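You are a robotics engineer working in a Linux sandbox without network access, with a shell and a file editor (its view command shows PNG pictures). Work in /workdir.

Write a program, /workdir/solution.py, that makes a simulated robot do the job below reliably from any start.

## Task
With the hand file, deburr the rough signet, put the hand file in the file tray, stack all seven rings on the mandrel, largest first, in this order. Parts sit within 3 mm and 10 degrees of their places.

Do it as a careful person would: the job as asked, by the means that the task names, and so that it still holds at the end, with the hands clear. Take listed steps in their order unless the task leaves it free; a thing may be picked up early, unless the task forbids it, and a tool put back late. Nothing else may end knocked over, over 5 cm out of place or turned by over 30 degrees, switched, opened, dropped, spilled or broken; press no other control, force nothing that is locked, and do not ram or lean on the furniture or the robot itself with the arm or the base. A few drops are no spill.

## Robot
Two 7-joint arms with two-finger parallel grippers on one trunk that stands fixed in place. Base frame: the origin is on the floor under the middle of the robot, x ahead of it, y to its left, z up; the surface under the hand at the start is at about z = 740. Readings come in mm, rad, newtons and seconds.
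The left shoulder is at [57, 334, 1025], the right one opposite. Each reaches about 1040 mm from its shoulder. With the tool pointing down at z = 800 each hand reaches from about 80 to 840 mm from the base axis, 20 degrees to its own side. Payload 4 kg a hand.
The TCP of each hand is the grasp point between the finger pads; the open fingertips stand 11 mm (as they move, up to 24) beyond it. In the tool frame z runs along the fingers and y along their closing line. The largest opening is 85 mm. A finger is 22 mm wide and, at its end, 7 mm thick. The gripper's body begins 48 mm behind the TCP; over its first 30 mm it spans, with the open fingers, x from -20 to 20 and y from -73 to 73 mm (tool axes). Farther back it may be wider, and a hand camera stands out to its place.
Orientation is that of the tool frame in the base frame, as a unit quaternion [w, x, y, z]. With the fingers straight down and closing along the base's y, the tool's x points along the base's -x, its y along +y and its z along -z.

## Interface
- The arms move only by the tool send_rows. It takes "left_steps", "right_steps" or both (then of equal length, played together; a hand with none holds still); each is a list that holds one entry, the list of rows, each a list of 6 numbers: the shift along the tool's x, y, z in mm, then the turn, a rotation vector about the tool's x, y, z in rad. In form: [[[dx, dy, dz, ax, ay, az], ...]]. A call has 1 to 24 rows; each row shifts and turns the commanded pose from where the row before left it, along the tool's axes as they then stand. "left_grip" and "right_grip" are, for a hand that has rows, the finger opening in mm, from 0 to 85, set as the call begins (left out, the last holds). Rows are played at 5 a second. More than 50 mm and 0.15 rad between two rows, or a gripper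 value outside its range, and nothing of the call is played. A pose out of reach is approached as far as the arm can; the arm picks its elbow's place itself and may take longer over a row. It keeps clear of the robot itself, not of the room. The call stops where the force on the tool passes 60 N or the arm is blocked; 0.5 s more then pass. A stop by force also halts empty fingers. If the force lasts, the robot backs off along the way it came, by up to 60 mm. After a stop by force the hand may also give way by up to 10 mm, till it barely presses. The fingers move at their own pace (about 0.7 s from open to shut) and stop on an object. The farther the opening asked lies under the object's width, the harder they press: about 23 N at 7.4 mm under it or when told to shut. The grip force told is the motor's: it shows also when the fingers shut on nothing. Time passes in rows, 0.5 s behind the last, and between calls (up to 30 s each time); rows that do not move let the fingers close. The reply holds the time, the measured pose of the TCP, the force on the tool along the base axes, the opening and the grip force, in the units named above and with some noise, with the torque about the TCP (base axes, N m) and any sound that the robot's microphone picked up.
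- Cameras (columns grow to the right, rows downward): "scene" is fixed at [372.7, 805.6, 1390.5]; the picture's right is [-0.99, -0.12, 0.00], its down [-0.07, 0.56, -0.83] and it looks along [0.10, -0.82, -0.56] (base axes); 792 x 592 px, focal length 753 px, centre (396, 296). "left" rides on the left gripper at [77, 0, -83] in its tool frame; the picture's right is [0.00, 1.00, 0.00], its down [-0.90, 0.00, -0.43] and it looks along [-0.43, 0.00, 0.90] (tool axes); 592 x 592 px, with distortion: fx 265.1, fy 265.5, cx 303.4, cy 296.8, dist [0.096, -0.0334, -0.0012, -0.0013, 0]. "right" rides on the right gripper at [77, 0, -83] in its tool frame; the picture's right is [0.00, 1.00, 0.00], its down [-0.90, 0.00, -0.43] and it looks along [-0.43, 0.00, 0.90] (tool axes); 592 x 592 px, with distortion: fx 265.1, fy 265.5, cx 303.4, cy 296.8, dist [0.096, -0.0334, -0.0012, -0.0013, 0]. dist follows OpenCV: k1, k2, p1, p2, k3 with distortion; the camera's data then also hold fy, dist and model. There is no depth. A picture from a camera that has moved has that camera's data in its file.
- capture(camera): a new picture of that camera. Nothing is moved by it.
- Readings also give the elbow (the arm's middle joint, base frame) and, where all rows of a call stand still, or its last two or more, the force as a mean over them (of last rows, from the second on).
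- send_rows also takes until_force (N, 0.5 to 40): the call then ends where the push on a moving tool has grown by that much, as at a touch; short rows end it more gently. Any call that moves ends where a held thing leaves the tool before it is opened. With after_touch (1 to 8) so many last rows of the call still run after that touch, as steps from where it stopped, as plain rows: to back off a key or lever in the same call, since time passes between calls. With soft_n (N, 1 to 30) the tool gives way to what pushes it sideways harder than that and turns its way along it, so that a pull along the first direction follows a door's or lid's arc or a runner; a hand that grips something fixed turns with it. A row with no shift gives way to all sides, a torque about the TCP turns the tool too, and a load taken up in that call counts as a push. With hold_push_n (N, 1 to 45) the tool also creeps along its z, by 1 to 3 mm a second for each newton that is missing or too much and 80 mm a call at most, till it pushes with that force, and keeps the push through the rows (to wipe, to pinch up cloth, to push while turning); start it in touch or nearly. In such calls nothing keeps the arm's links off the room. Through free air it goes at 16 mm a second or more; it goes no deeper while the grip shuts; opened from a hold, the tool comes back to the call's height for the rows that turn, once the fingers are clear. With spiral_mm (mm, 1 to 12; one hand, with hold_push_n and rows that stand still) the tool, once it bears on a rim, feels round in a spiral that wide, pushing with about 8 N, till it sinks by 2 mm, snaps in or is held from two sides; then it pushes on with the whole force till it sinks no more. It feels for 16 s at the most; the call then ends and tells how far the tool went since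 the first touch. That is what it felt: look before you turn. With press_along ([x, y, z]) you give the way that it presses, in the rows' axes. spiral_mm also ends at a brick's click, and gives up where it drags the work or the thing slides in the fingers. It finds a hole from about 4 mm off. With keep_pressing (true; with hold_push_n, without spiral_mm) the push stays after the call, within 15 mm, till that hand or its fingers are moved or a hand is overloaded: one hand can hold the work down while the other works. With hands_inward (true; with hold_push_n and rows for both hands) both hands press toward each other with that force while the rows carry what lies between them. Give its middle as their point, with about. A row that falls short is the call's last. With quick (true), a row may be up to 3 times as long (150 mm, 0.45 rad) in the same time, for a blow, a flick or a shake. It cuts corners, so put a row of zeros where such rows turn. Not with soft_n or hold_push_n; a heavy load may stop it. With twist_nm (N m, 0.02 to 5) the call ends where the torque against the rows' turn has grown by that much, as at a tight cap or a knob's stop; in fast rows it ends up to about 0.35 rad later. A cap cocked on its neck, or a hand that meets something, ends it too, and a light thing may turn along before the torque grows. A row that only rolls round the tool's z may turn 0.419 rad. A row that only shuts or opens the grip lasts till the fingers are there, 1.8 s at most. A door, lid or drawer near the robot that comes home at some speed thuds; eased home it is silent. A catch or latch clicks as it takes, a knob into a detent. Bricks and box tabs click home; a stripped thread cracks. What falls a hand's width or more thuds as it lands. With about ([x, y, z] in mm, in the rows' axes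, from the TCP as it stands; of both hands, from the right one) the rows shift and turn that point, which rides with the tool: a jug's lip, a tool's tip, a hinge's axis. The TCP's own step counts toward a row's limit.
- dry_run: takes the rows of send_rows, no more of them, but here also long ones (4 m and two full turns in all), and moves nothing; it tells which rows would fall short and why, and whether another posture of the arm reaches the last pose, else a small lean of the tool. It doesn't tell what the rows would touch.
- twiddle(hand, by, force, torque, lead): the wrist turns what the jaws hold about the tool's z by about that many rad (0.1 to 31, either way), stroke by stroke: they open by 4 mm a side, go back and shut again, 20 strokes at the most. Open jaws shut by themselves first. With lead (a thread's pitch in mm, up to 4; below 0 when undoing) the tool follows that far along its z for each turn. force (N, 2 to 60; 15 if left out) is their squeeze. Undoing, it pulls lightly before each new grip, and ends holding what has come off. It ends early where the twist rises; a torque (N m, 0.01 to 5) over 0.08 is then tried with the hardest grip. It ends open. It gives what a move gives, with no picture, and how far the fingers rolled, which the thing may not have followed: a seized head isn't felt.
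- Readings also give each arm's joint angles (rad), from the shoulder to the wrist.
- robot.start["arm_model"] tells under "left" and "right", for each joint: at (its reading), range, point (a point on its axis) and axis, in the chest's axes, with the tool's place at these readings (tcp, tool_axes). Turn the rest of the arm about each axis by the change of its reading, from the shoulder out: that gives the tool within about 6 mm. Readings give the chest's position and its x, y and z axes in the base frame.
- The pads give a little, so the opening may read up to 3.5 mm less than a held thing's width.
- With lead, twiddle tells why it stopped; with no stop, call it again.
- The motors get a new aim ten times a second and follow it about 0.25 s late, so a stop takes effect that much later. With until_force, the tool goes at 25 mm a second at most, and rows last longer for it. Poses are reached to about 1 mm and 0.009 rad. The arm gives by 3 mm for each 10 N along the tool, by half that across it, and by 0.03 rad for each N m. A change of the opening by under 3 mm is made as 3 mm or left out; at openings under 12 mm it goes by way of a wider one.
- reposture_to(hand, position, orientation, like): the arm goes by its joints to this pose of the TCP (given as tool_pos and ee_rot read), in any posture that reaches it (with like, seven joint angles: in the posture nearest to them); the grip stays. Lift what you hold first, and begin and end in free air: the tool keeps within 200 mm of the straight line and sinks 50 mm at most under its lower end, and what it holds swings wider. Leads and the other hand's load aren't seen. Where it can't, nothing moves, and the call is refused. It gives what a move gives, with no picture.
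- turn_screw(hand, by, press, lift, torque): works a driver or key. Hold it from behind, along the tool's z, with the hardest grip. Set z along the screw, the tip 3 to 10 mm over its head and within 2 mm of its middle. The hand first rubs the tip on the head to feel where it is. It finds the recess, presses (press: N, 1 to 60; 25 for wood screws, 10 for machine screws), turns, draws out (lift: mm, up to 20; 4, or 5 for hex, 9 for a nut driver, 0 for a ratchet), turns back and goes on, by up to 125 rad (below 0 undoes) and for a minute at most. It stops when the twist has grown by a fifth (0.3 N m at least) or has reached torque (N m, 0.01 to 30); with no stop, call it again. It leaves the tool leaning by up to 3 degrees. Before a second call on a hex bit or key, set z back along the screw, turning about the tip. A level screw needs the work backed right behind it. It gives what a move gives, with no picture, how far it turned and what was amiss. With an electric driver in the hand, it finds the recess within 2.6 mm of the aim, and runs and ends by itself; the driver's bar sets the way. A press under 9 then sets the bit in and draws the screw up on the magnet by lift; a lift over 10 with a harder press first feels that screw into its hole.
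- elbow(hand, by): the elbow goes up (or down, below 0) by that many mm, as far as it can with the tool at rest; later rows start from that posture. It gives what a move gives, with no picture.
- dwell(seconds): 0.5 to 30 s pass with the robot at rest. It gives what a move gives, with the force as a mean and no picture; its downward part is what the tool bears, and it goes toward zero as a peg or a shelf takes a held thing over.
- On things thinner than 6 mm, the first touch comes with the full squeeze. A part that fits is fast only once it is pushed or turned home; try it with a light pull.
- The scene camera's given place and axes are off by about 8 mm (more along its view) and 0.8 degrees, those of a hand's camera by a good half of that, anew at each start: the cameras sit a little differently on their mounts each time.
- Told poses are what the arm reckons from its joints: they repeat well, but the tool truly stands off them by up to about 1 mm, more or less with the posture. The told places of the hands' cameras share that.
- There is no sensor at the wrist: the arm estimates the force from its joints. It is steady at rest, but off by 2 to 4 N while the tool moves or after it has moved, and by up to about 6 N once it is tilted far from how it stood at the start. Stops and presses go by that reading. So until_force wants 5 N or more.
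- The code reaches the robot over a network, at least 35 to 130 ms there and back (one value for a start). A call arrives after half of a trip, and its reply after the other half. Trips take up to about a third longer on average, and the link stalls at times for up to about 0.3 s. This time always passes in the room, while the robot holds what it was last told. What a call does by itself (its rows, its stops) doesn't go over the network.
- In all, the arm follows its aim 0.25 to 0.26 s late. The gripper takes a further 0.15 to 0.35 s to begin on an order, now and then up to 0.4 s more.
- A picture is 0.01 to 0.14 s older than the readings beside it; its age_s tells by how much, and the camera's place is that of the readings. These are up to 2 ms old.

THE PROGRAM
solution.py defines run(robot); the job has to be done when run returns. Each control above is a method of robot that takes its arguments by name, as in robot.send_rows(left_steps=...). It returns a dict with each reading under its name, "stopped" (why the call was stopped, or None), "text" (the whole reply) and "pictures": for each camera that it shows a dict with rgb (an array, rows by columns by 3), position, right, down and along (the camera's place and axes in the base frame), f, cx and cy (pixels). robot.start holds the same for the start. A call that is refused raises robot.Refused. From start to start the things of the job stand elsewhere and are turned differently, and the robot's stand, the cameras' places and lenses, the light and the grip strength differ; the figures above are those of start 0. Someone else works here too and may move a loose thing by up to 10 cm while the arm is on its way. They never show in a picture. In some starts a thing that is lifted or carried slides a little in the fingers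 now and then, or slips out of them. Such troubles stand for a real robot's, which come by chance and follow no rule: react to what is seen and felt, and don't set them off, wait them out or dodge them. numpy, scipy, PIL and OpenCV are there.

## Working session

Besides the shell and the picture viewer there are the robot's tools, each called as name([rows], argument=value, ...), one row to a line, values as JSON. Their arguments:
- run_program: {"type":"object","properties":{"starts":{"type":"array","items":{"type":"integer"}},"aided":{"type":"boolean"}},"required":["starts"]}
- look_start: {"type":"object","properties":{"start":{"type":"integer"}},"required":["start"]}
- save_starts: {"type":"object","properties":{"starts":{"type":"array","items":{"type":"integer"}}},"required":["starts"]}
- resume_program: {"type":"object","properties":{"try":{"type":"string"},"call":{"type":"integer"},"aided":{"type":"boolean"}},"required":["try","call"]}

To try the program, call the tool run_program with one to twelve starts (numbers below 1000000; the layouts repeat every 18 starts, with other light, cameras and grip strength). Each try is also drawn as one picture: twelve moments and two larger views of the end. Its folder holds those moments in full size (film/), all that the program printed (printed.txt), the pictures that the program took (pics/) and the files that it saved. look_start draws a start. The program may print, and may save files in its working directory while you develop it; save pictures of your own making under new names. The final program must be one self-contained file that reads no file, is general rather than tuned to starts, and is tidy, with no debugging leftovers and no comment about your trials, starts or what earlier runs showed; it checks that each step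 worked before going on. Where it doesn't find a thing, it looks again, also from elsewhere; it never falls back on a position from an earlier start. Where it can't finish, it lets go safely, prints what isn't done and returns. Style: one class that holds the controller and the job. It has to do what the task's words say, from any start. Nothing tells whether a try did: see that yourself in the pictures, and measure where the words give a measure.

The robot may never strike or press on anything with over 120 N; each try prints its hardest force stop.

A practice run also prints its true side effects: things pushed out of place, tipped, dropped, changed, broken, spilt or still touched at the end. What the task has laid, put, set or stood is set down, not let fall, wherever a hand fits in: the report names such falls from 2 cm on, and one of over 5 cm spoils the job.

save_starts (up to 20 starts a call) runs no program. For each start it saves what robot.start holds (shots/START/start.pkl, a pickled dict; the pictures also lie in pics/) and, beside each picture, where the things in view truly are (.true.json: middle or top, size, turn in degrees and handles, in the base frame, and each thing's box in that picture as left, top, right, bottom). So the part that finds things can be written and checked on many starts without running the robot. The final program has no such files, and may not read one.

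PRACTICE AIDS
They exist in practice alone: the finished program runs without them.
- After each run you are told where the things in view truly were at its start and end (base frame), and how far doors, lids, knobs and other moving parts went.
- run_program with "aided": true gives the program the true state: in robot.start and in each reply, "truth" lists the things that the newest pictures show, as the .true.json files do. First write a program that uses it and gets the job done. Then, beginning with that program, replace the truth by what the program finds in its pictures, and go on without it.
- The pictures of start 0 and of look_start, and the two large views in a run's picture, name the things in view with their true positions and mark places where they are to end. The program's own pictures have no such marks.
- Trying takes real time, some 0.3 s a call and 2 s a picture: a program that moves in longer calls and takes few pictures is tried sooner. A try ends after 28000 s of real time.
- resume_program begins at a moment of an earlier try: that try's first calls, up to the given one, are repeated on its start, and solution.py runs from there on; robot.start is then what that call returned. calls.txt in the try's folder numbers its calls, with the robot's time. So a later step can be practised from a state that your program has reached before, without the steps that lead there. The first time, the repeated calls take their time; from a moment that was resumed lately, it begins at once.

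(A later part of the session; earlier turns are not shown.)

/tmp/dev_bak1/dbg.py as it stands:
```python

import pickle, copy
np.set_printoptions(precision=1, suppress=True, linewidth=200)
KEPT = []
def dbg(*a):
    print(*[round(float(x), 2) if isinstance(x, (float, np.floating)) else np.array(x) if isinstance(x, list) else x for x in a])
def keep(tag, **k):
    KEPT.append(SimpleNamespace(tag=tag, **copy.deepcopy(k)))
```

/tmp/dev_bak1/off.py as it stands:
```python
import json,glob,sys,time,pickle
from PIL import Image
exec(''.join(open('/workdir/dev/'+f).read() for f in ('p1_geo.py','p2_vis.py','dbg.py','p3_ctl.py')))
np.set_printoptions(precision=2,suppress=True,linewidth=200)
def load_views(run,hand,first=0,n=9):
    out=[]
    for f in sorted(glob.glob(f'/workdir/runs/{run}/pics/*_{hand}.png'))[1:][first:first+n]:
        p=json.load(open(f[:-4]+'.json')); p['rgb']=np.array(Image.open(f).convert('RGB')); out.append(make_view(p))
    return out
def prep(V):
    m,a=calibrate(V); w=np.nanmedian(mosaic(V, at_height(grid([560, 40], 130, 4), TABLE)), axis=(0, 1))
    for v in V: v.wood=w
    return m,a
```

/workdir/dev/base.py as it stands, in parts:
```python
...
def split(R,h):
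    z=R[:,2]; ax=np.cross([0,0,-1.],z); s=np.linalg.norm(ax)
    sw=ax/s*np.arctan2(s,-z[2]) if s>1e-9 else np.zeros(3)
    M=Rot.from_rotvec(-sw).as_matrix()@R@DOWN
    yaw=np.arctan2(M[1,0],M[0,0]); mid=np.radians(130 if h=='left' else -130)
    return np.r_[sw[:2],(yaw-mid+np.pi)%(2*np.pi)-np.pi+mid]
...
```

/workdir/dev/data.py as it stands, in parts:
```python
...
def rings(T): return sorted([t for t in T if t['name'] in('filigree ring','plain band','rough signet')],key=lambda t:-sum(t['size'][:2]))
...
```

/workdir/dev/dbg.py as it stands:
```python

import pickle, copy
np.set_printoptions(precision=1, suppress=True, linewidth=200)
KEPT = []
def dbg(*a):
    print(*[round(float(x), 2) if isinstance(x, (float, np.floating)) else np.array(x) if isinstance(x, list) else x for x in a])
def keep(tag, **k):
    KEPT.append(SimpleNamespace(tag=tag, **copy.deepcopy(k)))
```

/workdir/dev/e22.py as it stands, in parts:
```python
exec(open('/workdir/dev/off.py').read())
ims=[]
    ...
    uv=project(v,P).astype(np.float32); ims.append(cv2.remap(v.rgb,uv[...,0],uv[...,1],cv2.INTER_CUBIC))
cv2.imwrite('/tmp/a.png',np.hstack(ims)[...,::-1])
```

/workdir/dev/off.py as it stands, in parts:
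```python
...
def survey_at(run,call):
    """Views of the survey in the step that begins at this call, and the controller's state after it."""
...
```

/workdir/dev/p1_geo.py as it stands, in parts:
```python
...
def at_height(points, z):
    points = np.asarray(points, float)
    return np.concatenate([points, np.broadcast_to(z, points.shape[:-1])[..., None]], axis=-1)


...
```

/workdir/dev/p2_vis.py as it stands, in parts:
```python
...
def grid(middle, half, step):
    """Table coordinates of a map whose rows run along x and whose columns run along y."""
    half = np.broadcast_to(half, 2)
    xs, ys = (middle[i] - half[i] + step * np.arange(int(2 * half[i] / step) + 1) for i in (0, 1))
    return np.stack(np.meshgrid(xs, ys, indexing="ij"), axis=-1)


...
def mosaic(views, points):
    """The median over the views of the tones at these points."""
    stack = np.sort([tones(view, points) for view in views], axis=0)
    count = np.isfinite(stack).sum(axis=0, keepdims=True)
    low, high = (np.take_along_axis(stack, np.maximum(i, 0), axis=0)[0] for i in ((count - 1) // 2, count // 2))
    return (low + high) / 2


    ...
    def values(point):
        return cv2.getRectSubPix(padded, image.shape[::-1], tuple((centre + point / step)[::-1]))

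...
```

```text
truly, at the start (base frame, mm): hand file middle [660.0, 2.0, 748.0], turned 87.0 degrees; rough signet middle [402.0, 120.0, 745.0], turned -23.0 degrees; file tray top [395.0, -98.0, 744.0], turned 103.0 degrees; filigree ring middle [501.0, -118.0, 745.0], turned -177.0 degrees; filigree ring middle [552.0, -94.0, 745.0], turned 71.0 degrees; filigree ring middle [547.0, 84.0, 745.0], turned 41.0 degrees; plain band middle [479.0, 117.0, 745.0], turned 35.0 degrees; filigree ring middle [639.0, -148.0, 745.0], turned 19.0 degrees; filigree ring middle [599.0, -119.0, 745.0], turned 85.0 degrees; brooch case middle [470.0, 265.0, 754.0], turned -84.0 degrees; file tray middle [395.0, -98.0, 747.0], turned 103.0 degrees; tin middle [570.0, 265.0, 752.0], turned -90.0 degrees; teal box lid flap middle [510.0, 339.0, 741.0], turned to 0.0 degrees (shut 90.0, open 0.0); teal box right lid wing middle [391.0, 437.0, 741.0], turned to 0.0 degrees (shut 90.0, open 0.0); teal box lid middle [510.0, 440.0, 741.0], turned to 0.0 degrees (shut 90.0, open 0.0)
truly, at the end (base frame, mm): hand file middle [522.0, -35.0, 755.0], turned 123.0 degrees; rough signet middle [484.0, -63.0, 759.0], turned 98.0 degrees; file tray top [395.0, -98.0, 744.0], turned 103.0 degrees; filigree ring middle [545.0, 170.0, 745.0], turned -178.0 degrees; filigree ring middle [539.0, -101.0, 745.0], turned 67.0 degrees; filigree ring middle [547.0, 84.0, 745.0], turned 41.0 degrees; plain band middle [479.0, 117.0, 745.0], turned 35.0 degrees; filigree ring middle [639.0, -148.0, 745.0], turned 19.0 degrees; filigree ring middle [599.0, -119.0, 745.0], turned 85.0 degrees; file tray middle [395.0, -98.0, 747.0], turned 103.0 degrees; casket lid middle [525.0, -425.0, 756.0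], turned -2.0 degrees; teal box right lid wing middle [391.0, 437.0, 741.0], turned to 0.0 degrees (shut 90.0, open 0.0); teal box right back ear middle [380.0, 549.0, 741.0], turned to 0.0 degrees (shut 90.0, open 0.0); teal box lid middle [510.0, 440.0, 741.0], turned to 0.0 degrees (shut 90.0, open 0.0); teal box back wall middle [510.0, 546.0, 741.0], turned to -0.0 degrees (shut 90.0, open 0.0); teal box lid flap middle [510.0, 339.0, 741.0], turned to 0.0 degrees (shut 90.0, open 0.0)
truly, parts that move: teal box lid flap turns from 90 (shut) to 0 (open) degrees: 0 at the start, 0 to 0 on the way, 0 at the end; teal box right lid wing turns from 90 (shut) to 0 (open) degrees: 0 at the start, 0 to 0 on the way, 0 at the end; teal box lid turns from 90 (shut) to 0 (open) degrees: 0 at the start, 0 to 0 on the way, 0 at the end; teal box right back ear turns from 90 (shut) to 0 (open) degrees: 0 at the start, 0 to 0 on the way, 0 at the end; teal box back wall turns from 90 (shut) to 0 (open) degrees: -0 at the start, -0 to -0 on the way, -0 at the end; teal box left lid wing turns from 90 (shut) to 0 (open) degrees: 0 at the start, 0 to 0 on the way, 0 at the end; teal box right side turns from 90 (shut) to 0 (open) degrees: 0 at the start, 0 to 0 on the way, 0 at the end; teal box left back ear turns from 90 (shut) to 0 (open) degrees: 0 at the start, 0 to 0 on the way, 0 at the end
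................................................................................................................................................................................................................................................................................................................................................................................................................................................................................................................................................................................................................................................................................................................................................................................................................................................................................................................................................................................................................................................................................................................................................................................................................................................................................................................................................................................................................................................................................................................................................................................................................................................................................................................................................................................................................................................................................................................................................................................................................................................................................................................................................................................................................................................................................................................................................................................................................................................................................................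...................................................................................................

start 12: the program ran to its end; ended at 659 s after 437 calls; force stops 0; side effects: none; picture: runs/031_start12/film.png
truly, at the start (base frame, mm): hand file middle [634.0, -178.0, 748.0], turned -16.0 degrees; rough signet middle [531.0, 115.0, 745.0], turned -36.0 degrees; file tray top [384.0, -21.0, 744.0], turned -71.0 degrees; filigree ring middle [533.0, -74.0, 745.0], turned -14.0 degrees; filigree ring middle [625.0, 72.0, 745.0], turned 169.0 degrees; filigree ring middle [615.0, -101.0, 745.0], turned 37.0 degrees; plain band middle [481.0, -201.0, 745.0], turned -11.0 degrees; filigree ring middle [386.0, 140.0, 745.0], turned 150.0 degrees; filigree ring middle [587.0, 161.0, 745.0], turned 59.0 degrees; file tray middle [384.0, -21.0, 747.0], turned -71.0 degrees; casket lid middle [525.0, -425.0, 756.0], turned -2.0 degrees; brooch case middle [470.0, 265.0, 754.0], turned -84.0 degrees
truly, at the end (base frame, mm): hand file middle [384.0, -22.0, 752.0], turned 109.0 degrees; rough signet middle [585.0, -40.0, 796.0], turned -91.0 degrees; file tray top [384.0, -21.0, 744.0], turned -72.0 degrees; filigree ring middle [585.0, -40.0, 767.0], turned -78.0 degrees; filigree ring middle [585.0, -40.0, 782.0], turned 163.0 degrees; filigree ring middle [585.0, -40.0, 810.0], turned 32.0 degrees; plain band middle [585.0, -40.0, 824.0], turned 3.0 degrees; filigree ring middle [585.0, -40.0, 838.0], turned 136.0 degrees; filigree ring middle [585.0, -40.0, 852.0], turned 54.0 degrees; file tray middle [384.0, -21.0, 747.0], turned -72.0 degrees; casket lid middle [525.0, -425.0, 756.0], turned -2.0 degrees; teal box lid middle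 [510.0, 440.0, 741.0], turned to 0.0 degrees (shut 90.0, open 0.0); teal box lid flap middle [510.0, 339.0, 741.0], turned to 0.0 degrees (shut 90.0, open 0.0); brooch case middle [470.0, 265.0, 754.0], turned -84.0 degrees; velvet liner middle [520.0, -538.0, 754.0], turned 1.0 degrees; tin middle [570.0, 265.0, 752.0], turned -90.0 degrees
truly, parts that move: teal box right lid wing turns from 90 (shut) to 0 (open) degrees: 0 at the start, 0 to 0 on the way, 0 at the end; teal box right back ear turns from 90 (shut) to 0 (open) degrees: 0 at the start, 0 to 0 on the way, 0 at the end; teal box lid turns from 90 (shut) to 0 (open) degrees: 0 at the start, 0 to 0 on the way, 0 at the end; teal box back wall turns from 90 (shut) to 0 (open) degrees: -0 at the start, -0 to -0 on the way, -0 at the end; teal box lid flap turns from 90 (shut) to 0 (open) degrees: 0 at the start, 0 to 0 on the way, 0 at the end; teal box left lid wing turns from 90 (shut) to 0 (open) degrees: 0 at the start, 0 to 0 on the way, 0 at the end; teal box left back ear turns from 90 (shut) to 0 (open) degrees: 0 at the start, 0 to 0 on the way, 0 at the end
...............................................................................................................................................................................................................................................................................................................................................................................................................................................................................................................................................................................................................................................................................................................................................................................................................................................................................................................................................................................................................................................................................................................................................................................................................................................................................................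....................................................................................................................................................................................................................................................................................................................................................................................................................................................................................................................................................................................................................................................................................................................................................................................................................................................................................................................................................................................................................................................................................................................................................................................................................................................................................................
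```

```bash
cd /workdir; for n in 9 1 2 3 5 6 16 12; do echo "== $n"; grep -e '^Setback' -e '^Not done' -e '^The job' -e '^filing' -e ' stowed' runs/031_start$n/printed.txt | cut -c1-120; grep '  mark' runs/031_start$n/printed.txt | awk '{printf "%s ", $2}'; echo; done
```

```text
== 9
filing [675.8 -84.5 765.8 -31.    0. ] -42.0 180 0.0
Setback: the file does not lie on the burr.
filing [671.6 -82.6 765.8 -32.3   0. ] -42.0 180 0.0
Setback: the file does not lie on the burr.
filing [666.8 -80.6 765.8 -32.4   0. ] -42.0 180 0.0
Setback: the file does not lie on the burr.
filing [657.9 -75.1 765.8 -32.6   0. ] -42.0 180 0.0
Setback: the file does not lie on the burr.
filing [643.2 -65.5 767.6 147.2  12. ] -33.0 0 12.0
 stowed (array([14.6, -1.2]), np.float64(0.020408641126664406))
 stowed (array([ 0.6, -1. ]), np.float64(-0.04493576635269392))
 stowed (array([ 0.6, -0.9]), np.float64(-0.08399097042803305))
The job is done.
0.47 0.6 0.58 0.39 0.08 -0.05 -0.04 0.05 -0.27 0.02 0.07 0.04 
== 1
filing [ 517.3 -171.3  767.6  -63.4   12. ] -42.0 0 12.0
Setback: the right hand was stopped: stopped in row 4 (right hand): the held thing left the tool; the commanded pose is 
Setback: the signet was not found, or the file lay on something.
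filing [ 578.2 -198.4  767.6   58.1   12. ] -42.0 0 12.0
Setback: the file does not lie on the burr.
filing [ 579.  -198.2  767.6   58.1   12. ] -42.0 0 12.0
Setback: the file does not lie on the burr.
filing [ 582.1 -195.4  767.6   58.    12. ] -42.0 0 12.0
Setback: the right hand was stopped: stopped in row 5 (right hand): the held thing left the tool; the commanded pose is 
filing [ 559.9 -174.3  767.6   54.4   12. ] -42.0 0 12.0
 stowed (array([ 5. , -0.3]), np.float64(0.41472948523210107))
 stowed (array([-0.3, -1.2]), np.float64(0.24941354385481418))
 stowed (array([-0.2, -1.2]), np.float64(0.11690954852434743))
The job is done.
0.47 0.45 0.01 -0.02 -0.01 -0.02 0.04 -0.07 
== 2
filing [ 606.9 -263.2  765.8   15.4    0. ] -42.0 180 0.0
Setback: the file does not lie on the burr.
filing [ 591.  -268.8  765.8   15.6    0. ] -42.0 180 0.0
Setback: the file does not lie on the burr.
filing [ 585.9 -271.   765.8   15.8    0. ] -42.0 180 0.0
Setback: the right hand lost what it held.
Setback: the signet was not found, or the file lay on something.
filing [ 636.8 -246.3  765.8   50.4    0. ] -42.0 180 0.0
Setback: the right hand was stopped: stopped in row 4 (right hand): the held thing left the tool; the commanded pose is 
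Setback: the signet was not found, or the file lay on something.
filing [ 637.2 -272.5  765.8   55.8    0. ] -42.0 180 0.0
 stowed (array([0.3, 0.5]), np.float64(-179.51946077495904))
Setback: the right hand was stopped: stopped in row 13 (right hand): the held thing left the tool; the commanded pose is
Not done: 2 of 7 rings are stacked.
0.36 0.37 -0.1 0.02 -0.05 0.04 -0.02 -0.05 0.04 
== 3
filing [ 714.6 -186.1  768.2   59.    25. ] -42.0 0 25.0
Setback: the file does not lie on the burr.
filing [ 723.9 -170.3  768.2   59.1   25. ] -42.0 0 25.0
Setback: the file does not lie on the burr.
filing [ 733.8 -153.2  768.2   58.7   25. ] -42.0 0 25.0
Setback: the file does not lie on the burr.
filing [ 745.1 -135.7  768.2   58.8   25. ] -42.0 0 25.0
Setback: the fingers met something on their way down.
filing [ 731.4 -104.8  768.2   57.4   25. ] -42.0 0 25.0
Setback: the file does not lie on the burr.
filing [738.5 -94.  768.2  58.   25. ] -42.0 0 25.0
 stowed (array([17.4, -1.7]), np.float64(-0.385143070528585))
 stowed (array([ 0.4, -0.4]), np.float64(-0.34705217129265975))
 stowed (array([ 0.4, -0.5]), np.float64(-0.2100404981890449))
The job is done.
0.47 0.31 0.2 -0.12 -0.09 0.05 0.12 -0.09 0.11 0.06 
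== 5
filing [ 517.7 -231.2  765.8   93.1    0. ] -42.0 180 0.0
Setback: the file does not lie on the burr.
filing [ 517.2 -231.8  765.8   92.9    0. ] -42.0 180 0.0
Setback: the right hand was stopped: stopped in row 23 (right hand): the held thing left the tool; the commanded pose is
Setback: the signet was not found, or the file lay on something.
filing [ 607.2 -206.   767.6  164.9   12. ] -42.0 0 12.0
Setback: the right hand was stopped: stopped in row 4 (right hand): the held thing left the tool; the commanded pose is 
Setback: the signet was not found, or the file lay on something.
filing [ 598.2 -246.   767.6   69.9   12. ] -42.0 0 12.0
 stowed (array([3.9, 0.8]), np.float64(-0.11163059330908709))
 stowed (array([-0.3,  0.6]), np.float64(0.6125021532919561))
 stowed (array([-0.5,  0.6]), np.float64(0.6463724783047269))
The job is done.
0.61 0.24 0.33 0.01 -0.02 0.03 0.12 
== 6
filing [ 634.8 -178.6  767.6  -64.1   12. ] -42.0 0 12.0
 stowed (array([20.1,  1.6]), np.float64(-0.030684219593808848))
 stowed None
Setback: the tray was not found.
 stowed (array([0.7, 0.1]), np.float64(-0.5766549753247432))
 stowed (array([0.7, 0.3]), np.float64(-0.6728790992626159))
The job is done.
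0.6 0.27 -0.07 -0.14 -0.21 0.07 
== 16
filing [658.2 -50.8 768.2  86.9  25. ] -42.0 0 25.0
Setback: the right hand was stopped: stopped in row 12 (right hand): the held thing left the tool; the commanded pose is
Setback: there is no way to take the file.
Setback: there is no way to take the file.
Setback: there is no way to take the file.
Setback: there is no way to take the file.
Setback: there is no way to take the file.
Setback: there is no way to take the file.
Not done: the signet is not deburred; the file is not in its tray; 0 of 7 rings are stacked.

== 12
filing [ 590.8 -164.9  767.6  -16.1   12. ] -42.0 0 12.0
Setback: the file does not lie on the burr.
filing [ 605.7 -169.8  767.6  -15.6   12. ] -42.0 0 12.0
 stowed (array([16.5,  0.5]), np.float64(-0.43618302526857633))
 stowed (array([0.1, 0.5]), np.float64(-0.04372662866006749))
 stowed (array([-0. ,  0.6]), np.float64(-0.2073749193673109))
The job is done.
0.36 0.38 0.15 0.07 0.03 0.0 0.12 
```

```bash
cd /workdir && grep -v '^\.\.\.' runs/031_start9/printed.txt | cut -c1-100 | sed -n '12,75p'; echo ....; grep -v '^\.\.\.' runs/031_start3/printed.txt | cut -c1-100 | sed -n '12,62p'
```

```text
-- call 60 t 96.6
filing [675.8 -84.5 765.8 -31.    0. ] -42.0 180 0.0
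 file 0.88 [3.8 0.1] 0.01 [ 0.5  1.   0.3  0.8 -0.3  1.3 -0.8]
 grip 17.2 0.2 31.2 [-1.   0.2  0.   0.1  0.1]
 seen [-0.1  0.5  0.9  0.1  0.   0.1  0.1] [0.9 1.4] -2.05 [-0.2  1.1 -0.5  1.6 -0.8  0.8  2.2]
 grip 23.1 -0.4 31.6 [ 1.  -0.2  0.3 -0.3 -0.1]
 burr 0 0.87 [0.8 0. ]
  mark 0.47
 bout 10.82 [-2.6 -1.3  0.5]
  pressed [ 1.3  0.2 -0.2 -0.1 -0.3] [-3.9 -3.1  9.9]
  stroked [ 0.5  2.2 -0.7  0.  -0.4] [-1.1  2.5  7.9] 17.2 23.1
  stroked [ 0.1  0.9 -2.1  0.3 -0.1] [ 0.7  3.3 10.9] 17.2 23.1
  stroked [-0.3  0.1 -2.9  0.1  0.1] [-1.8  1.5 10.5] 17.2 23.1
  stroked [ 0.1  0.1 -3.8 -0.3  0. ] [0.  2.4 8.8] 17.2 23.1
  stroked [ 0.  -0.7 -5.   0.3  0. ] [0.6 1.9 9.4] 17.2 23.1
  opened [-0.5 -1.5 -5.1 -0.1  0. ] [ 0.5 -0.3  1.8]
  regrip 17.2 [-1.4 -3.5 -4.7 -0.1  0.4] [1.3 0.2 0.5]
  stroked [ 1.8  3.9 -6.2  0.  -0.5] [-0.9  4.2  9.3] 17.2 23.1
  opened [ 1.6  2.7 -6.3  0.2 -0.4] [ 0.   0.5 -1.2]
  regrip 17.2 [-0.4 -0.4 -5.9 -0.3  0.5] [-0.6  0.7 -0.8]
 burr 1 0.88 [0. 0.]
  mark 0.6
 bout 13.92 [-2.3  0.6  3.6]
  pressed [-0.3  0.4 -6.1 -0.1  0.3] [-2.6 -0.1 10.2]
Setback: the file does not lie on the burr.
-- call 101 t 159.6
 set True [-0.3  0.1 -1.6  0.1 -0.1] [-0.5  1.2  1.1] 17.2
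rings 0:0.96@545,239 1:0.96@733,119 2:0.99@586,39 3:0.97@755,164 4:0.92@738,262 5:0.99@558,159 6:0.9
map [-102.    0.] [852.5   0. ] [481.1  39.8  90. ] [634.4 -59.1 147.7] [[674. 366.]
 [571. 364.]]
-- call 158 t 236.7
filing [671.6 -82.6 765.8 -32.3   0. ] -42.0 180 0.0
 file 0.95 [3.5 0.2] -0.09 [ 0.5  1.   0.4  0.9 -0.4  1.3 -0.8]
 grip 17.2 0.2 32.0 [0.  1.3 0.4 0.1 0. ]
 seen [-0.   0.5  0.9  0.1 -0.  -0.   0.1] [ 0.3 -0.3] -2.5 [-0.2  1.1 -0.5  1.5 -0.8  0.8  2.2]
 grip 23.1 -0.4 31.5 [ 1.  -0.4  0.5  0.2 -0.1]
 burr 1 0.86 [0.6 0.2]
  mark 0.58
 bout 10.62 [-0.9 -0.9  0.3]
  pressed [ 0.6  0.8 -0.3 -0.2 -0.3] [-6.5 -2.6 10.8]
  stroked [ 1.   2.7 -0.8  0.3 -0.5] [-1.4  3.2  8.4] 17.2 23.1
  stroked [ 0.5 -0.4 -1.8 -0.1  0. ] [-1.8  1.3 10.6] 17.2 23.1
  stroked [-0.8  0.1 -2.6 -0.1 -0.1] [-0.4  2.3  9.9] 17.2 23.1
  stroked [ 0.1 -0.5 -3.1 -0.   0.3] [-0.1  2.9  8.3] 17.2 23.1
  stroked [ 0.5  0.2 -4.1  0.   0. ] [-2.9  1.8  9.2] 17.2 23.1
  opened [-0.5 -0.3 -4.2  0.1  0. ] [-2.2 -0.2  0.3]
  regrip 17.2 [-1.1 -2.7 -5.3 -0.3  0.5] [-1.4  0.   1.3]
  stroked [ 2.2  3.1 -5.9  0.3 -0.7] [-1.   3.  10.4] 17.2 23.1
  opened [ 1.7  2.3 -5.6  0.3 -0.7] [-1.4  0.7  1.9]
  regrip 17.2 [ 0.3 -0.4 -4.4 -0.2  0.4] [-2.7  0.1  3.7]
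 burr 2 0.88 [-0.2  0. ]
  mark 0.39
 bout 10.62 [-2.5 -1.3  0.3]
  pressed [ 0.8  0.2 -4.4 -0.2  0. ] [-5.9  0.1 11.7]
Setback: the file does not lie on the burr.
-- call 197 t 297.4
 set True [-0.5 -0.2 -1.5  0.1  0.1] [-1.9  1.   0.6] 17.2
rings 0:0.96@545,239 1:0.96@734,119 2:0.99@587,39 3:0.97@755,164 4:0.94@738,262 5:0.99@558,159 6:0.9
map [-102.    0.] [852.9   0. ] [481.1  39.6  90. ] [629.7 -57.  147.6] [[674. 366.]
 [572. 365.]]
-- call 254 t 373.0
filing [666.8 -80.6 765.8 -32.4   0. ] -42.0 180 0.0
 file 0.93 [3.5 0.1] 0.01 [ 0.6  1.1  0.7  0.9 -0.6  1.3 -0.7]
 grip 17.2 0.2 32.0 [-0.3  0.6 -0.8  0.2 -0.1]
....
-- call 58 t 94.7
filing [ 714.6 -186.1  768.2   59.    25. ] -42.0 0 25.0
 file 1.0 [ 0.4 -0.3] 0.25 [-0.1  0.9 -0.4  1.3 -0.   0.7  1. ]
 grip 17.2 0.2 19.6 [ 0.4 -0.2  0.5  0.  -0. ]
 seen [0.  0.4 1.  0.1 0.1 0.  0.1] [-1.3  0.8] -3.61 [-0.1  1.1 -0.6  1.6 -1.1  0.4  2.3]
 grip 23.2 -0.3 19.6 [ 0.8  0.   0.7 -0.2  0. ]
 burr 0 0.86 [-0.2  0.2]
  mark 0.47
 bout 11.52 [ 0.2 -0.2  1.2]
  pressed [1.  0.  0.1 0.3 0.2] [-1.8 -1.1 10.8]
  stroked [ 1.3  2.4 -2.5  0.1  0.4] [-0.9  2.2  8.7] 17.2 23.2
  stroked [-0.5  0.  -7.   0.2  0. ] [-1.   3.8  8.4] 17.2 23.2
  opened [-0.6 -0.5 -7.  -0.1 -0.2] [-0.6  1.4  0.4]
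  regrip 17.2 [-1.3 -2.4 -3.5 -0.1 -0.6] [0.  1.  0.9]
  stroked [ 0.3  5.8 -7.2  0.   1. ] [ 0.9  6.5 10.3] 17.2 23.2
  opened [ 0.4  5.2 -7.2  0.2  0.7] [0.8 1.6 0.9]
  regrip 17.2 [ 0.2  0.3 -5.2 -0.3 -0.4] [0.5 0.  0.5]
  stroked [ 0.2  6.1 -7.2  0.5  0.5] [-0.9  5.9 10.1] 17.2 23.2
  opened [ 0.5  5.4 -7.1  0.1  0.6] [ 0.4  0.9 -0.2]
  regrip 17.2 [-0.5 -0.2 -6.3  0.1 -1.1] [0.2 0.3 1.3]
  stroked [ 0.6  7.3 -7.3  0.   0.9] [-1.6  7.1 11.6] 17.2 23.2
  opened [ 0.6  5.8 -7.1  0.1  1.2] [-0.6  0.8 -0.9]
  regrip 17.2 [ 0.1  0.6 -7.1 -0.4 -0.8] [ 0.3 -0.1  1. ]
  stroked [ 0.9  6.1 -7.3  0.   0.7] [-0.5  5.6 10.7] 17.2 23.2
  opened [ 0.8  4.9 -7.3  0.2  0.7] [0.2 0.2 0.5]
  regrip 17.2 [ 0.6 -0.1 -6.3 -0.2 -0.5] [ 0.2 -0.2  1.2]
 burr 1 0.86 [-0.2  0.2]
  mark 0.31
 bout 10.12 [ 0.  -0.6 -0.2]
  pressed [ 0.1  0.1 -6.6  0.3 -0.1] [-1.7 -1.3 10.3]
Setback: the file does not lie on the burr.
-- call 110 t 169.2
 set True [ 0.3  0.5 -1.4  0.1 -0.3] [ 0.  -0.1  1.7] 17.2
rings 0:0.92@731,118 1:0.93@748,43 2:0.95@591,-61 3:0.96@436,136 4:0.96@567,162 5:0.97@621,69 6:0.94
map [-102.    1.] [826.7  -0. ] [488.8 -73.2 107.5] [ 750.2 -126.4   59.1] [[566. 268.]
 [673. 267.]]
-- call 167 t 247.8
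filing [ 723.9 -170.3  768.2   59.1   25. ] -42.0 0 25.0
 file 1.0 [ 0.5 -0.2] 0.12 [-0.1  1.  -0.4  1.2 -0.   0.8  1. ]
 grip 17.2 0.2 19.0 [-0.2  0.1  0.1  0.2  0. ]
 seen [0.  0.4 1.  0.1 0.  0.  0. ] [-0.6  0.7] 0.99 [-0.1  1.1 -0.5  1.6 -1.1  0.5  2.3]
 grip 23.2 -0.3 19.3 [ 0.5  0.1 -0.5  0.   0.3]
 burr 1 0.85 [-0.2 -0.6]
  mark 0.2
 bout 11.42 [-0.2 -0.6  1.1]
  pressed [ 0.6  0.4 -0.4 -0.2  0.3] [-3.6 -0.1 11.8]
  stroked [ 0.7  1.8 -3.7  0.3  0.6] [-0.2  2.8 11.1] 17.2 23.2
  stroked [-1.   1.8 -7.1 -0.  -0.1] [-1.1  4.4  9. ] 17.2 23.2
  opened [-1.2  0.8 -7.  -0.3 -0.3] [-1.   0.   1.4]
  regrip 17.6 [-1.8 -2.5 -4.6 -0.4 -0.6] [-0.4  0.9  1.1]
  stroked [ 0.5  7.3 -7.3  0.7  0.8] [-2.1  6.3 12.5] 17.2 23.2
```

```bash
cd /workdir && for n in 1 2 5 16; do echo "== $n"; grep -v '^\.\.\.' runs/031_start$n/printed.txt | grep -B4 -A5 -e 'left the tool' -e 'lost what' | cut -c1-260; done
```

```text
== 1
  regrip 17.6 [-1.7 -2.9 -5.2 -0.3 -0.6] [-0.1 -0.3 -1.1]
  stroked [ 2.   2.4 -6.3  0.2  0. ] [0.4 3.7 6.9] 17.3 23.2
  opened [ 1.1  1.4 -6.6  0.5 -0. ] [ 0.7  0.9 -1.7]
  regrip 17.3 [ 0.5 -0.  -3.6 -0.5 -0.4] [ 0.4 -0.9 -2.2]
Setback: the right hand was stopped: stopped in row 4 (right hand): the held thing left the tool; the commanded pose is now the measured one.
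-- call 116 t 183.2
rings 0:0.98@651,-26 1:0.95@531,103 2:0.59@484,-62 3:0.96@602,99 4:0.96@487,141 5:0.97@560,21 6:0.98@648,-150
map [-101.    1.] [695.4   0.1] [380.3 -59.7  90. ] [ 482.3 -119.9   88.1] [[473. 268.]
 [570. 271.]]
-- call 167 t 247.3
--
-- call 415 t 592.5
filing [ 582.1 -195.4  767.6   58.    12. ] -42.0 0 12.0
 file 1.0 [-0.4 -0.1] -0.07 [-0.2  0.8 -0.6  1.6  0.4  0.7  0.5]
 grip 17.3 0.3 41.4 [ 0.5  0.4 -0.1  0.  -0.1]
Setback: the right hand was stopped: stopped in row 5 (right hand): the held thing left the tool; the commanded pose is now the measured one.
-- call 423 t 607.6
rings 0:0.98@652,-26 1:0.95@531,103 2:0.99@486,-61 3:0.95@602,99 4:0.95@488,141 5:0.96@560,21 6:0.99@648,-150
map [-101.    1.] [695.5   0.1] [380.4 -59.7  90. ] [ 586.3 -137.5   54.4] [[473. 268.]
 [571. 269.]]
-- call 472 t 665.8
== 2
 seen [0.1 0.7 1.  0.2 0.1 0.1 0.1] [-0.9  0.8] -0.17 [-0.2  1.3 -1.1  2.  -0.3 -0.5  1.5]
 grip 23.2 -0.3 29.5 [ 0.2 -0.2  0.6  0.2 -0.1]
 burr 3 0.85 [0. 0.]
  mark 0.04
Setback: the right hand lost what it held.
-- call 334 t 481.7
rings 0:0.97@487,-251 1:0.99@608,-6 2:0.57@495,-109 3:0.99@540,2 4:0.97@657,-81 5:0.98@567,87 6:0.95@662,-0
map [-101.    1.] [743.7   0.1] [ 379.9 -109.7   90.1] [ 528.6 -189.3  110.7] [[568. 219.]
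 [469. 216.]]
-- call 386 t 549.8
--
  regrip 17.2 [-0.7 -0.3 -3.4  0.2  0.2] [-0.2 -0.3  0.7]
  stroked [ 1.3  2.5 -4.3 -0.2 -0. ] [-2.4  2.8 10.5] 17.2 23.2
  opened [ 1.3  1.3 -4.6 -0.2 -0. ] [-0.7  0.5  0.8]
  regrip 17.2 [ 0.2 -0.4 -3.6 -0.2 -0.1] [ 0.3 -0.8 -0.1]
Setback: the right hand was stopped: stopped in row 4 (right hand): the held thing left the tool; the commanded pose is now the measured one.
-- call 484 t 696.0
rings 0:0.98@487,-251 1:0.99@608,-6 2:0.74@497,-109 3:0.99@540,2 4:0.98@657,-81 5:0.99@567,87 6:0.96@662,-0
map [-101.    1.] [743.9   0.1] [ 379.9 -109.8   90. ] [ 542.9 -203.2  115.9] [[569. 219.]
 [468. 218.]]
-- call 535 t 763.8
--
-- call 672 t 978.3
stack 2 right [ 493.7 -101.7  781.9  -63.9   33. ] 90.0
 seen [ 1.   0.2  0.   0.  -0.1] [ 0.7 -1.2] 1.12 [ 1.1  0.9  0.5  1.6  0.2  0.9 -2. ]
 grip 23.2 -0.3 29.8 [0.5 0.2 0.4 0.2 0.1]
Setback: the right hand was stopped: stopped in row 13 (right hand): the held thing left the tool; the commanded pose is now the measured one.
Not done: 2 of 7 rings are stacked.
== 5
-- call 169 t 251.0
filing [ 517.2 -231.8  765.8   92.9    0. ] -42.0 180 0.0
 file 1.0 [1.5 0.1] -0.07 [ 0.2  0.6 -0.   1.7  0.   0.8  1.4]
 grip 17.3 0.3 31.1 [-0.7 -0.2  0.   0.   0. ]
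Setback: the right hand was stopped: stopped in row 23 (right hand): the held thing left the tool; the commanded pose is now the measured one.
-- call 177 t 270.7
rings 0:0.99@525,-13 1:0.97@585,-260 2:0.98@481,-113 3:0.99@648,-4 4:0.99@590,32 5:0.99@658,-62 6:0.99@634,107
map [-101.    1.] [774.7  -0. ] [ 378.9 -109.5   89.9] [ 475.9 -240.1  135.1] [[468. 217.]
 [571. 218.]]
-- call 225 t 330.8
--
  regrip 17.3 [ 0.1 -0.2 -3.   0.  -0.2] [ 1.6  0.8 -1.9]
  stroked [ 0.7  2.4 -5.5  0.   0.4] [0.  2.9 6.9] 17.3 23.2
  opened [ 0.8  2.1 -5.5  0.1  0.2] [ 1.1  1.4 -2.1]
  regrip 17.3 [-0.2  0.1 -3.4  0.1 -0.4] [ 0.8  0.7 -2. ]
Setback: the right hand was stopped: stopped in row 4 (right hand): the held thing left the tool; the commanded pose is now the measured one.
-- call 363 t 527.4
rings 0:0.99@525,-13 1:0.98@640,-249 2:0.99@480,-113 3:0.99@648,-4 4:0.99@590,32 5:0.99@658,-62 6:0.99@634,107
map [-101.    1.] [774.6  -0. ] [ 378.8 -109.4   90. ] [ 490.7 -229.2  100. ] [[468. 218.]
 [569. 219.]]
-- call 414 t 590.9
== 16
-- call 72 t 116.9
filing [658.2 -50.8 768.2  86.9  25. ] -42.0 0 25.0
 file 1.0 [-0.6 -0.2] -0.19 [ 0.1  1.  -0.4  1.2 -0.1  0.9  1.3]
 grip 17.1 0.1 41.6 [ 0.3  0.5 -0.2  0.3  0.3]
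Setback: the right hand was stopped: stopped in row 12 (right hand): the held thing left the tool; the commanded pose is now the measured one.
-- call 82 t 135.5
rings 0:0.97@545,168 1:0.96@539,-103 2:0.97@484,-65 3:0.98@548,83 4:0.96@479,115 5:0.99@640,-150 6:0.98@599,-121
map [-101.    1.] [747.4  -0. ] [395.5 -99.9 102.6] [521.8 -36.6 123.2] [[571. 266.]
 [472. 267.]]
-- call 130 t 193.2
```

```bash
cd /workdir && cat > dev/top.py <<'EOF'
exec(open('/workdir/dev/off.py').read())
ims=[]
for a in sys.argv[1:]:
    run,call=a.split(':'); j,V=survey_at(run,int(call)); V=V[-18:]
    P=grid(j.mandrel.middle+[-40,-20],[150,190],0.6); c=mosaic(V,at_height(P,751.)); im=np.clip(np.exp(np.nan_to_num(c)+np.array([5.2,5.0,4.7])),0,255).astype(np.uint8)[::-1,::-1].copy()
    px=lambda p:(int((P[-1,-1,1]-p[1])/0.6),int((P[-1,-1,0]-p[0])/0.6))
    for r in j.rings.values(): cv2.putText(im,str(r.size),px(r.middle),0,0.4,(0,255,0),1)
    f=j.file; cv2.putText(im,f'{a} '+(f'pitch {f.pitch} floor {f.floor:.0f}' if f else 'no file'),(4,14),0,0.5,(0,255,0),1)
    ims.append(im)
while len(ims)%2: ims.append(np.zeros_like(ims[0]))
cv2.imwrite('/tmp/a.png',np.vstack([np.hstack(ims[i:i+2]) for i in range(0,len(ims),2)])[...,::-1])
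EOF
python dev/top.py 031_start16:82 031_start5:363 031_start5:177 031_start1:423; grep -v '^\.\.\.' runs/031_start6/printed.txt | grep -A12 -m1 '^stow' | cut -c1-150
```

```text
stow right [372.3 -34.2 771.6  56.4  12. ]
 set True [ 0.   0.3 -1.1 -0.   0.1] [ 2.4 -0.8  1.9] 17.0
 stowed (array([20.1,  1.6]), np.float64(-0.030684219593808848))
 file 0.98 [2.8 0.3] 0.2 [ 0.4  0.8 -0.7  1.7  0.6  0.9  0.8]
 grip 17.0 0.0 37.5 [ 0.1 -0.6  0.1 -0.3  0. ]
stow left [ 373.1  -33.3  769.8 -123.8    0. ]
 set True [ 0.7 -0.   0.1 -0.1  0.3] [ 0.9 -1.8  1.2] 17.0
 stowed None
Setback: the tray was not found.
-- call 220 t 340.7
rings 0:0.99@660,-53 1:0.98@363,217 2:0.99@480,-61 3:0.97@727,89 4:0.97@595,197 5:0.99@573,78 6:0.98@567,-125
map [-101.    1.] [777.6   0. ] [397.3   3.5  56.4] [397.5   4.6  55.9] [[470. 268.]
 [570. 271.]]
```

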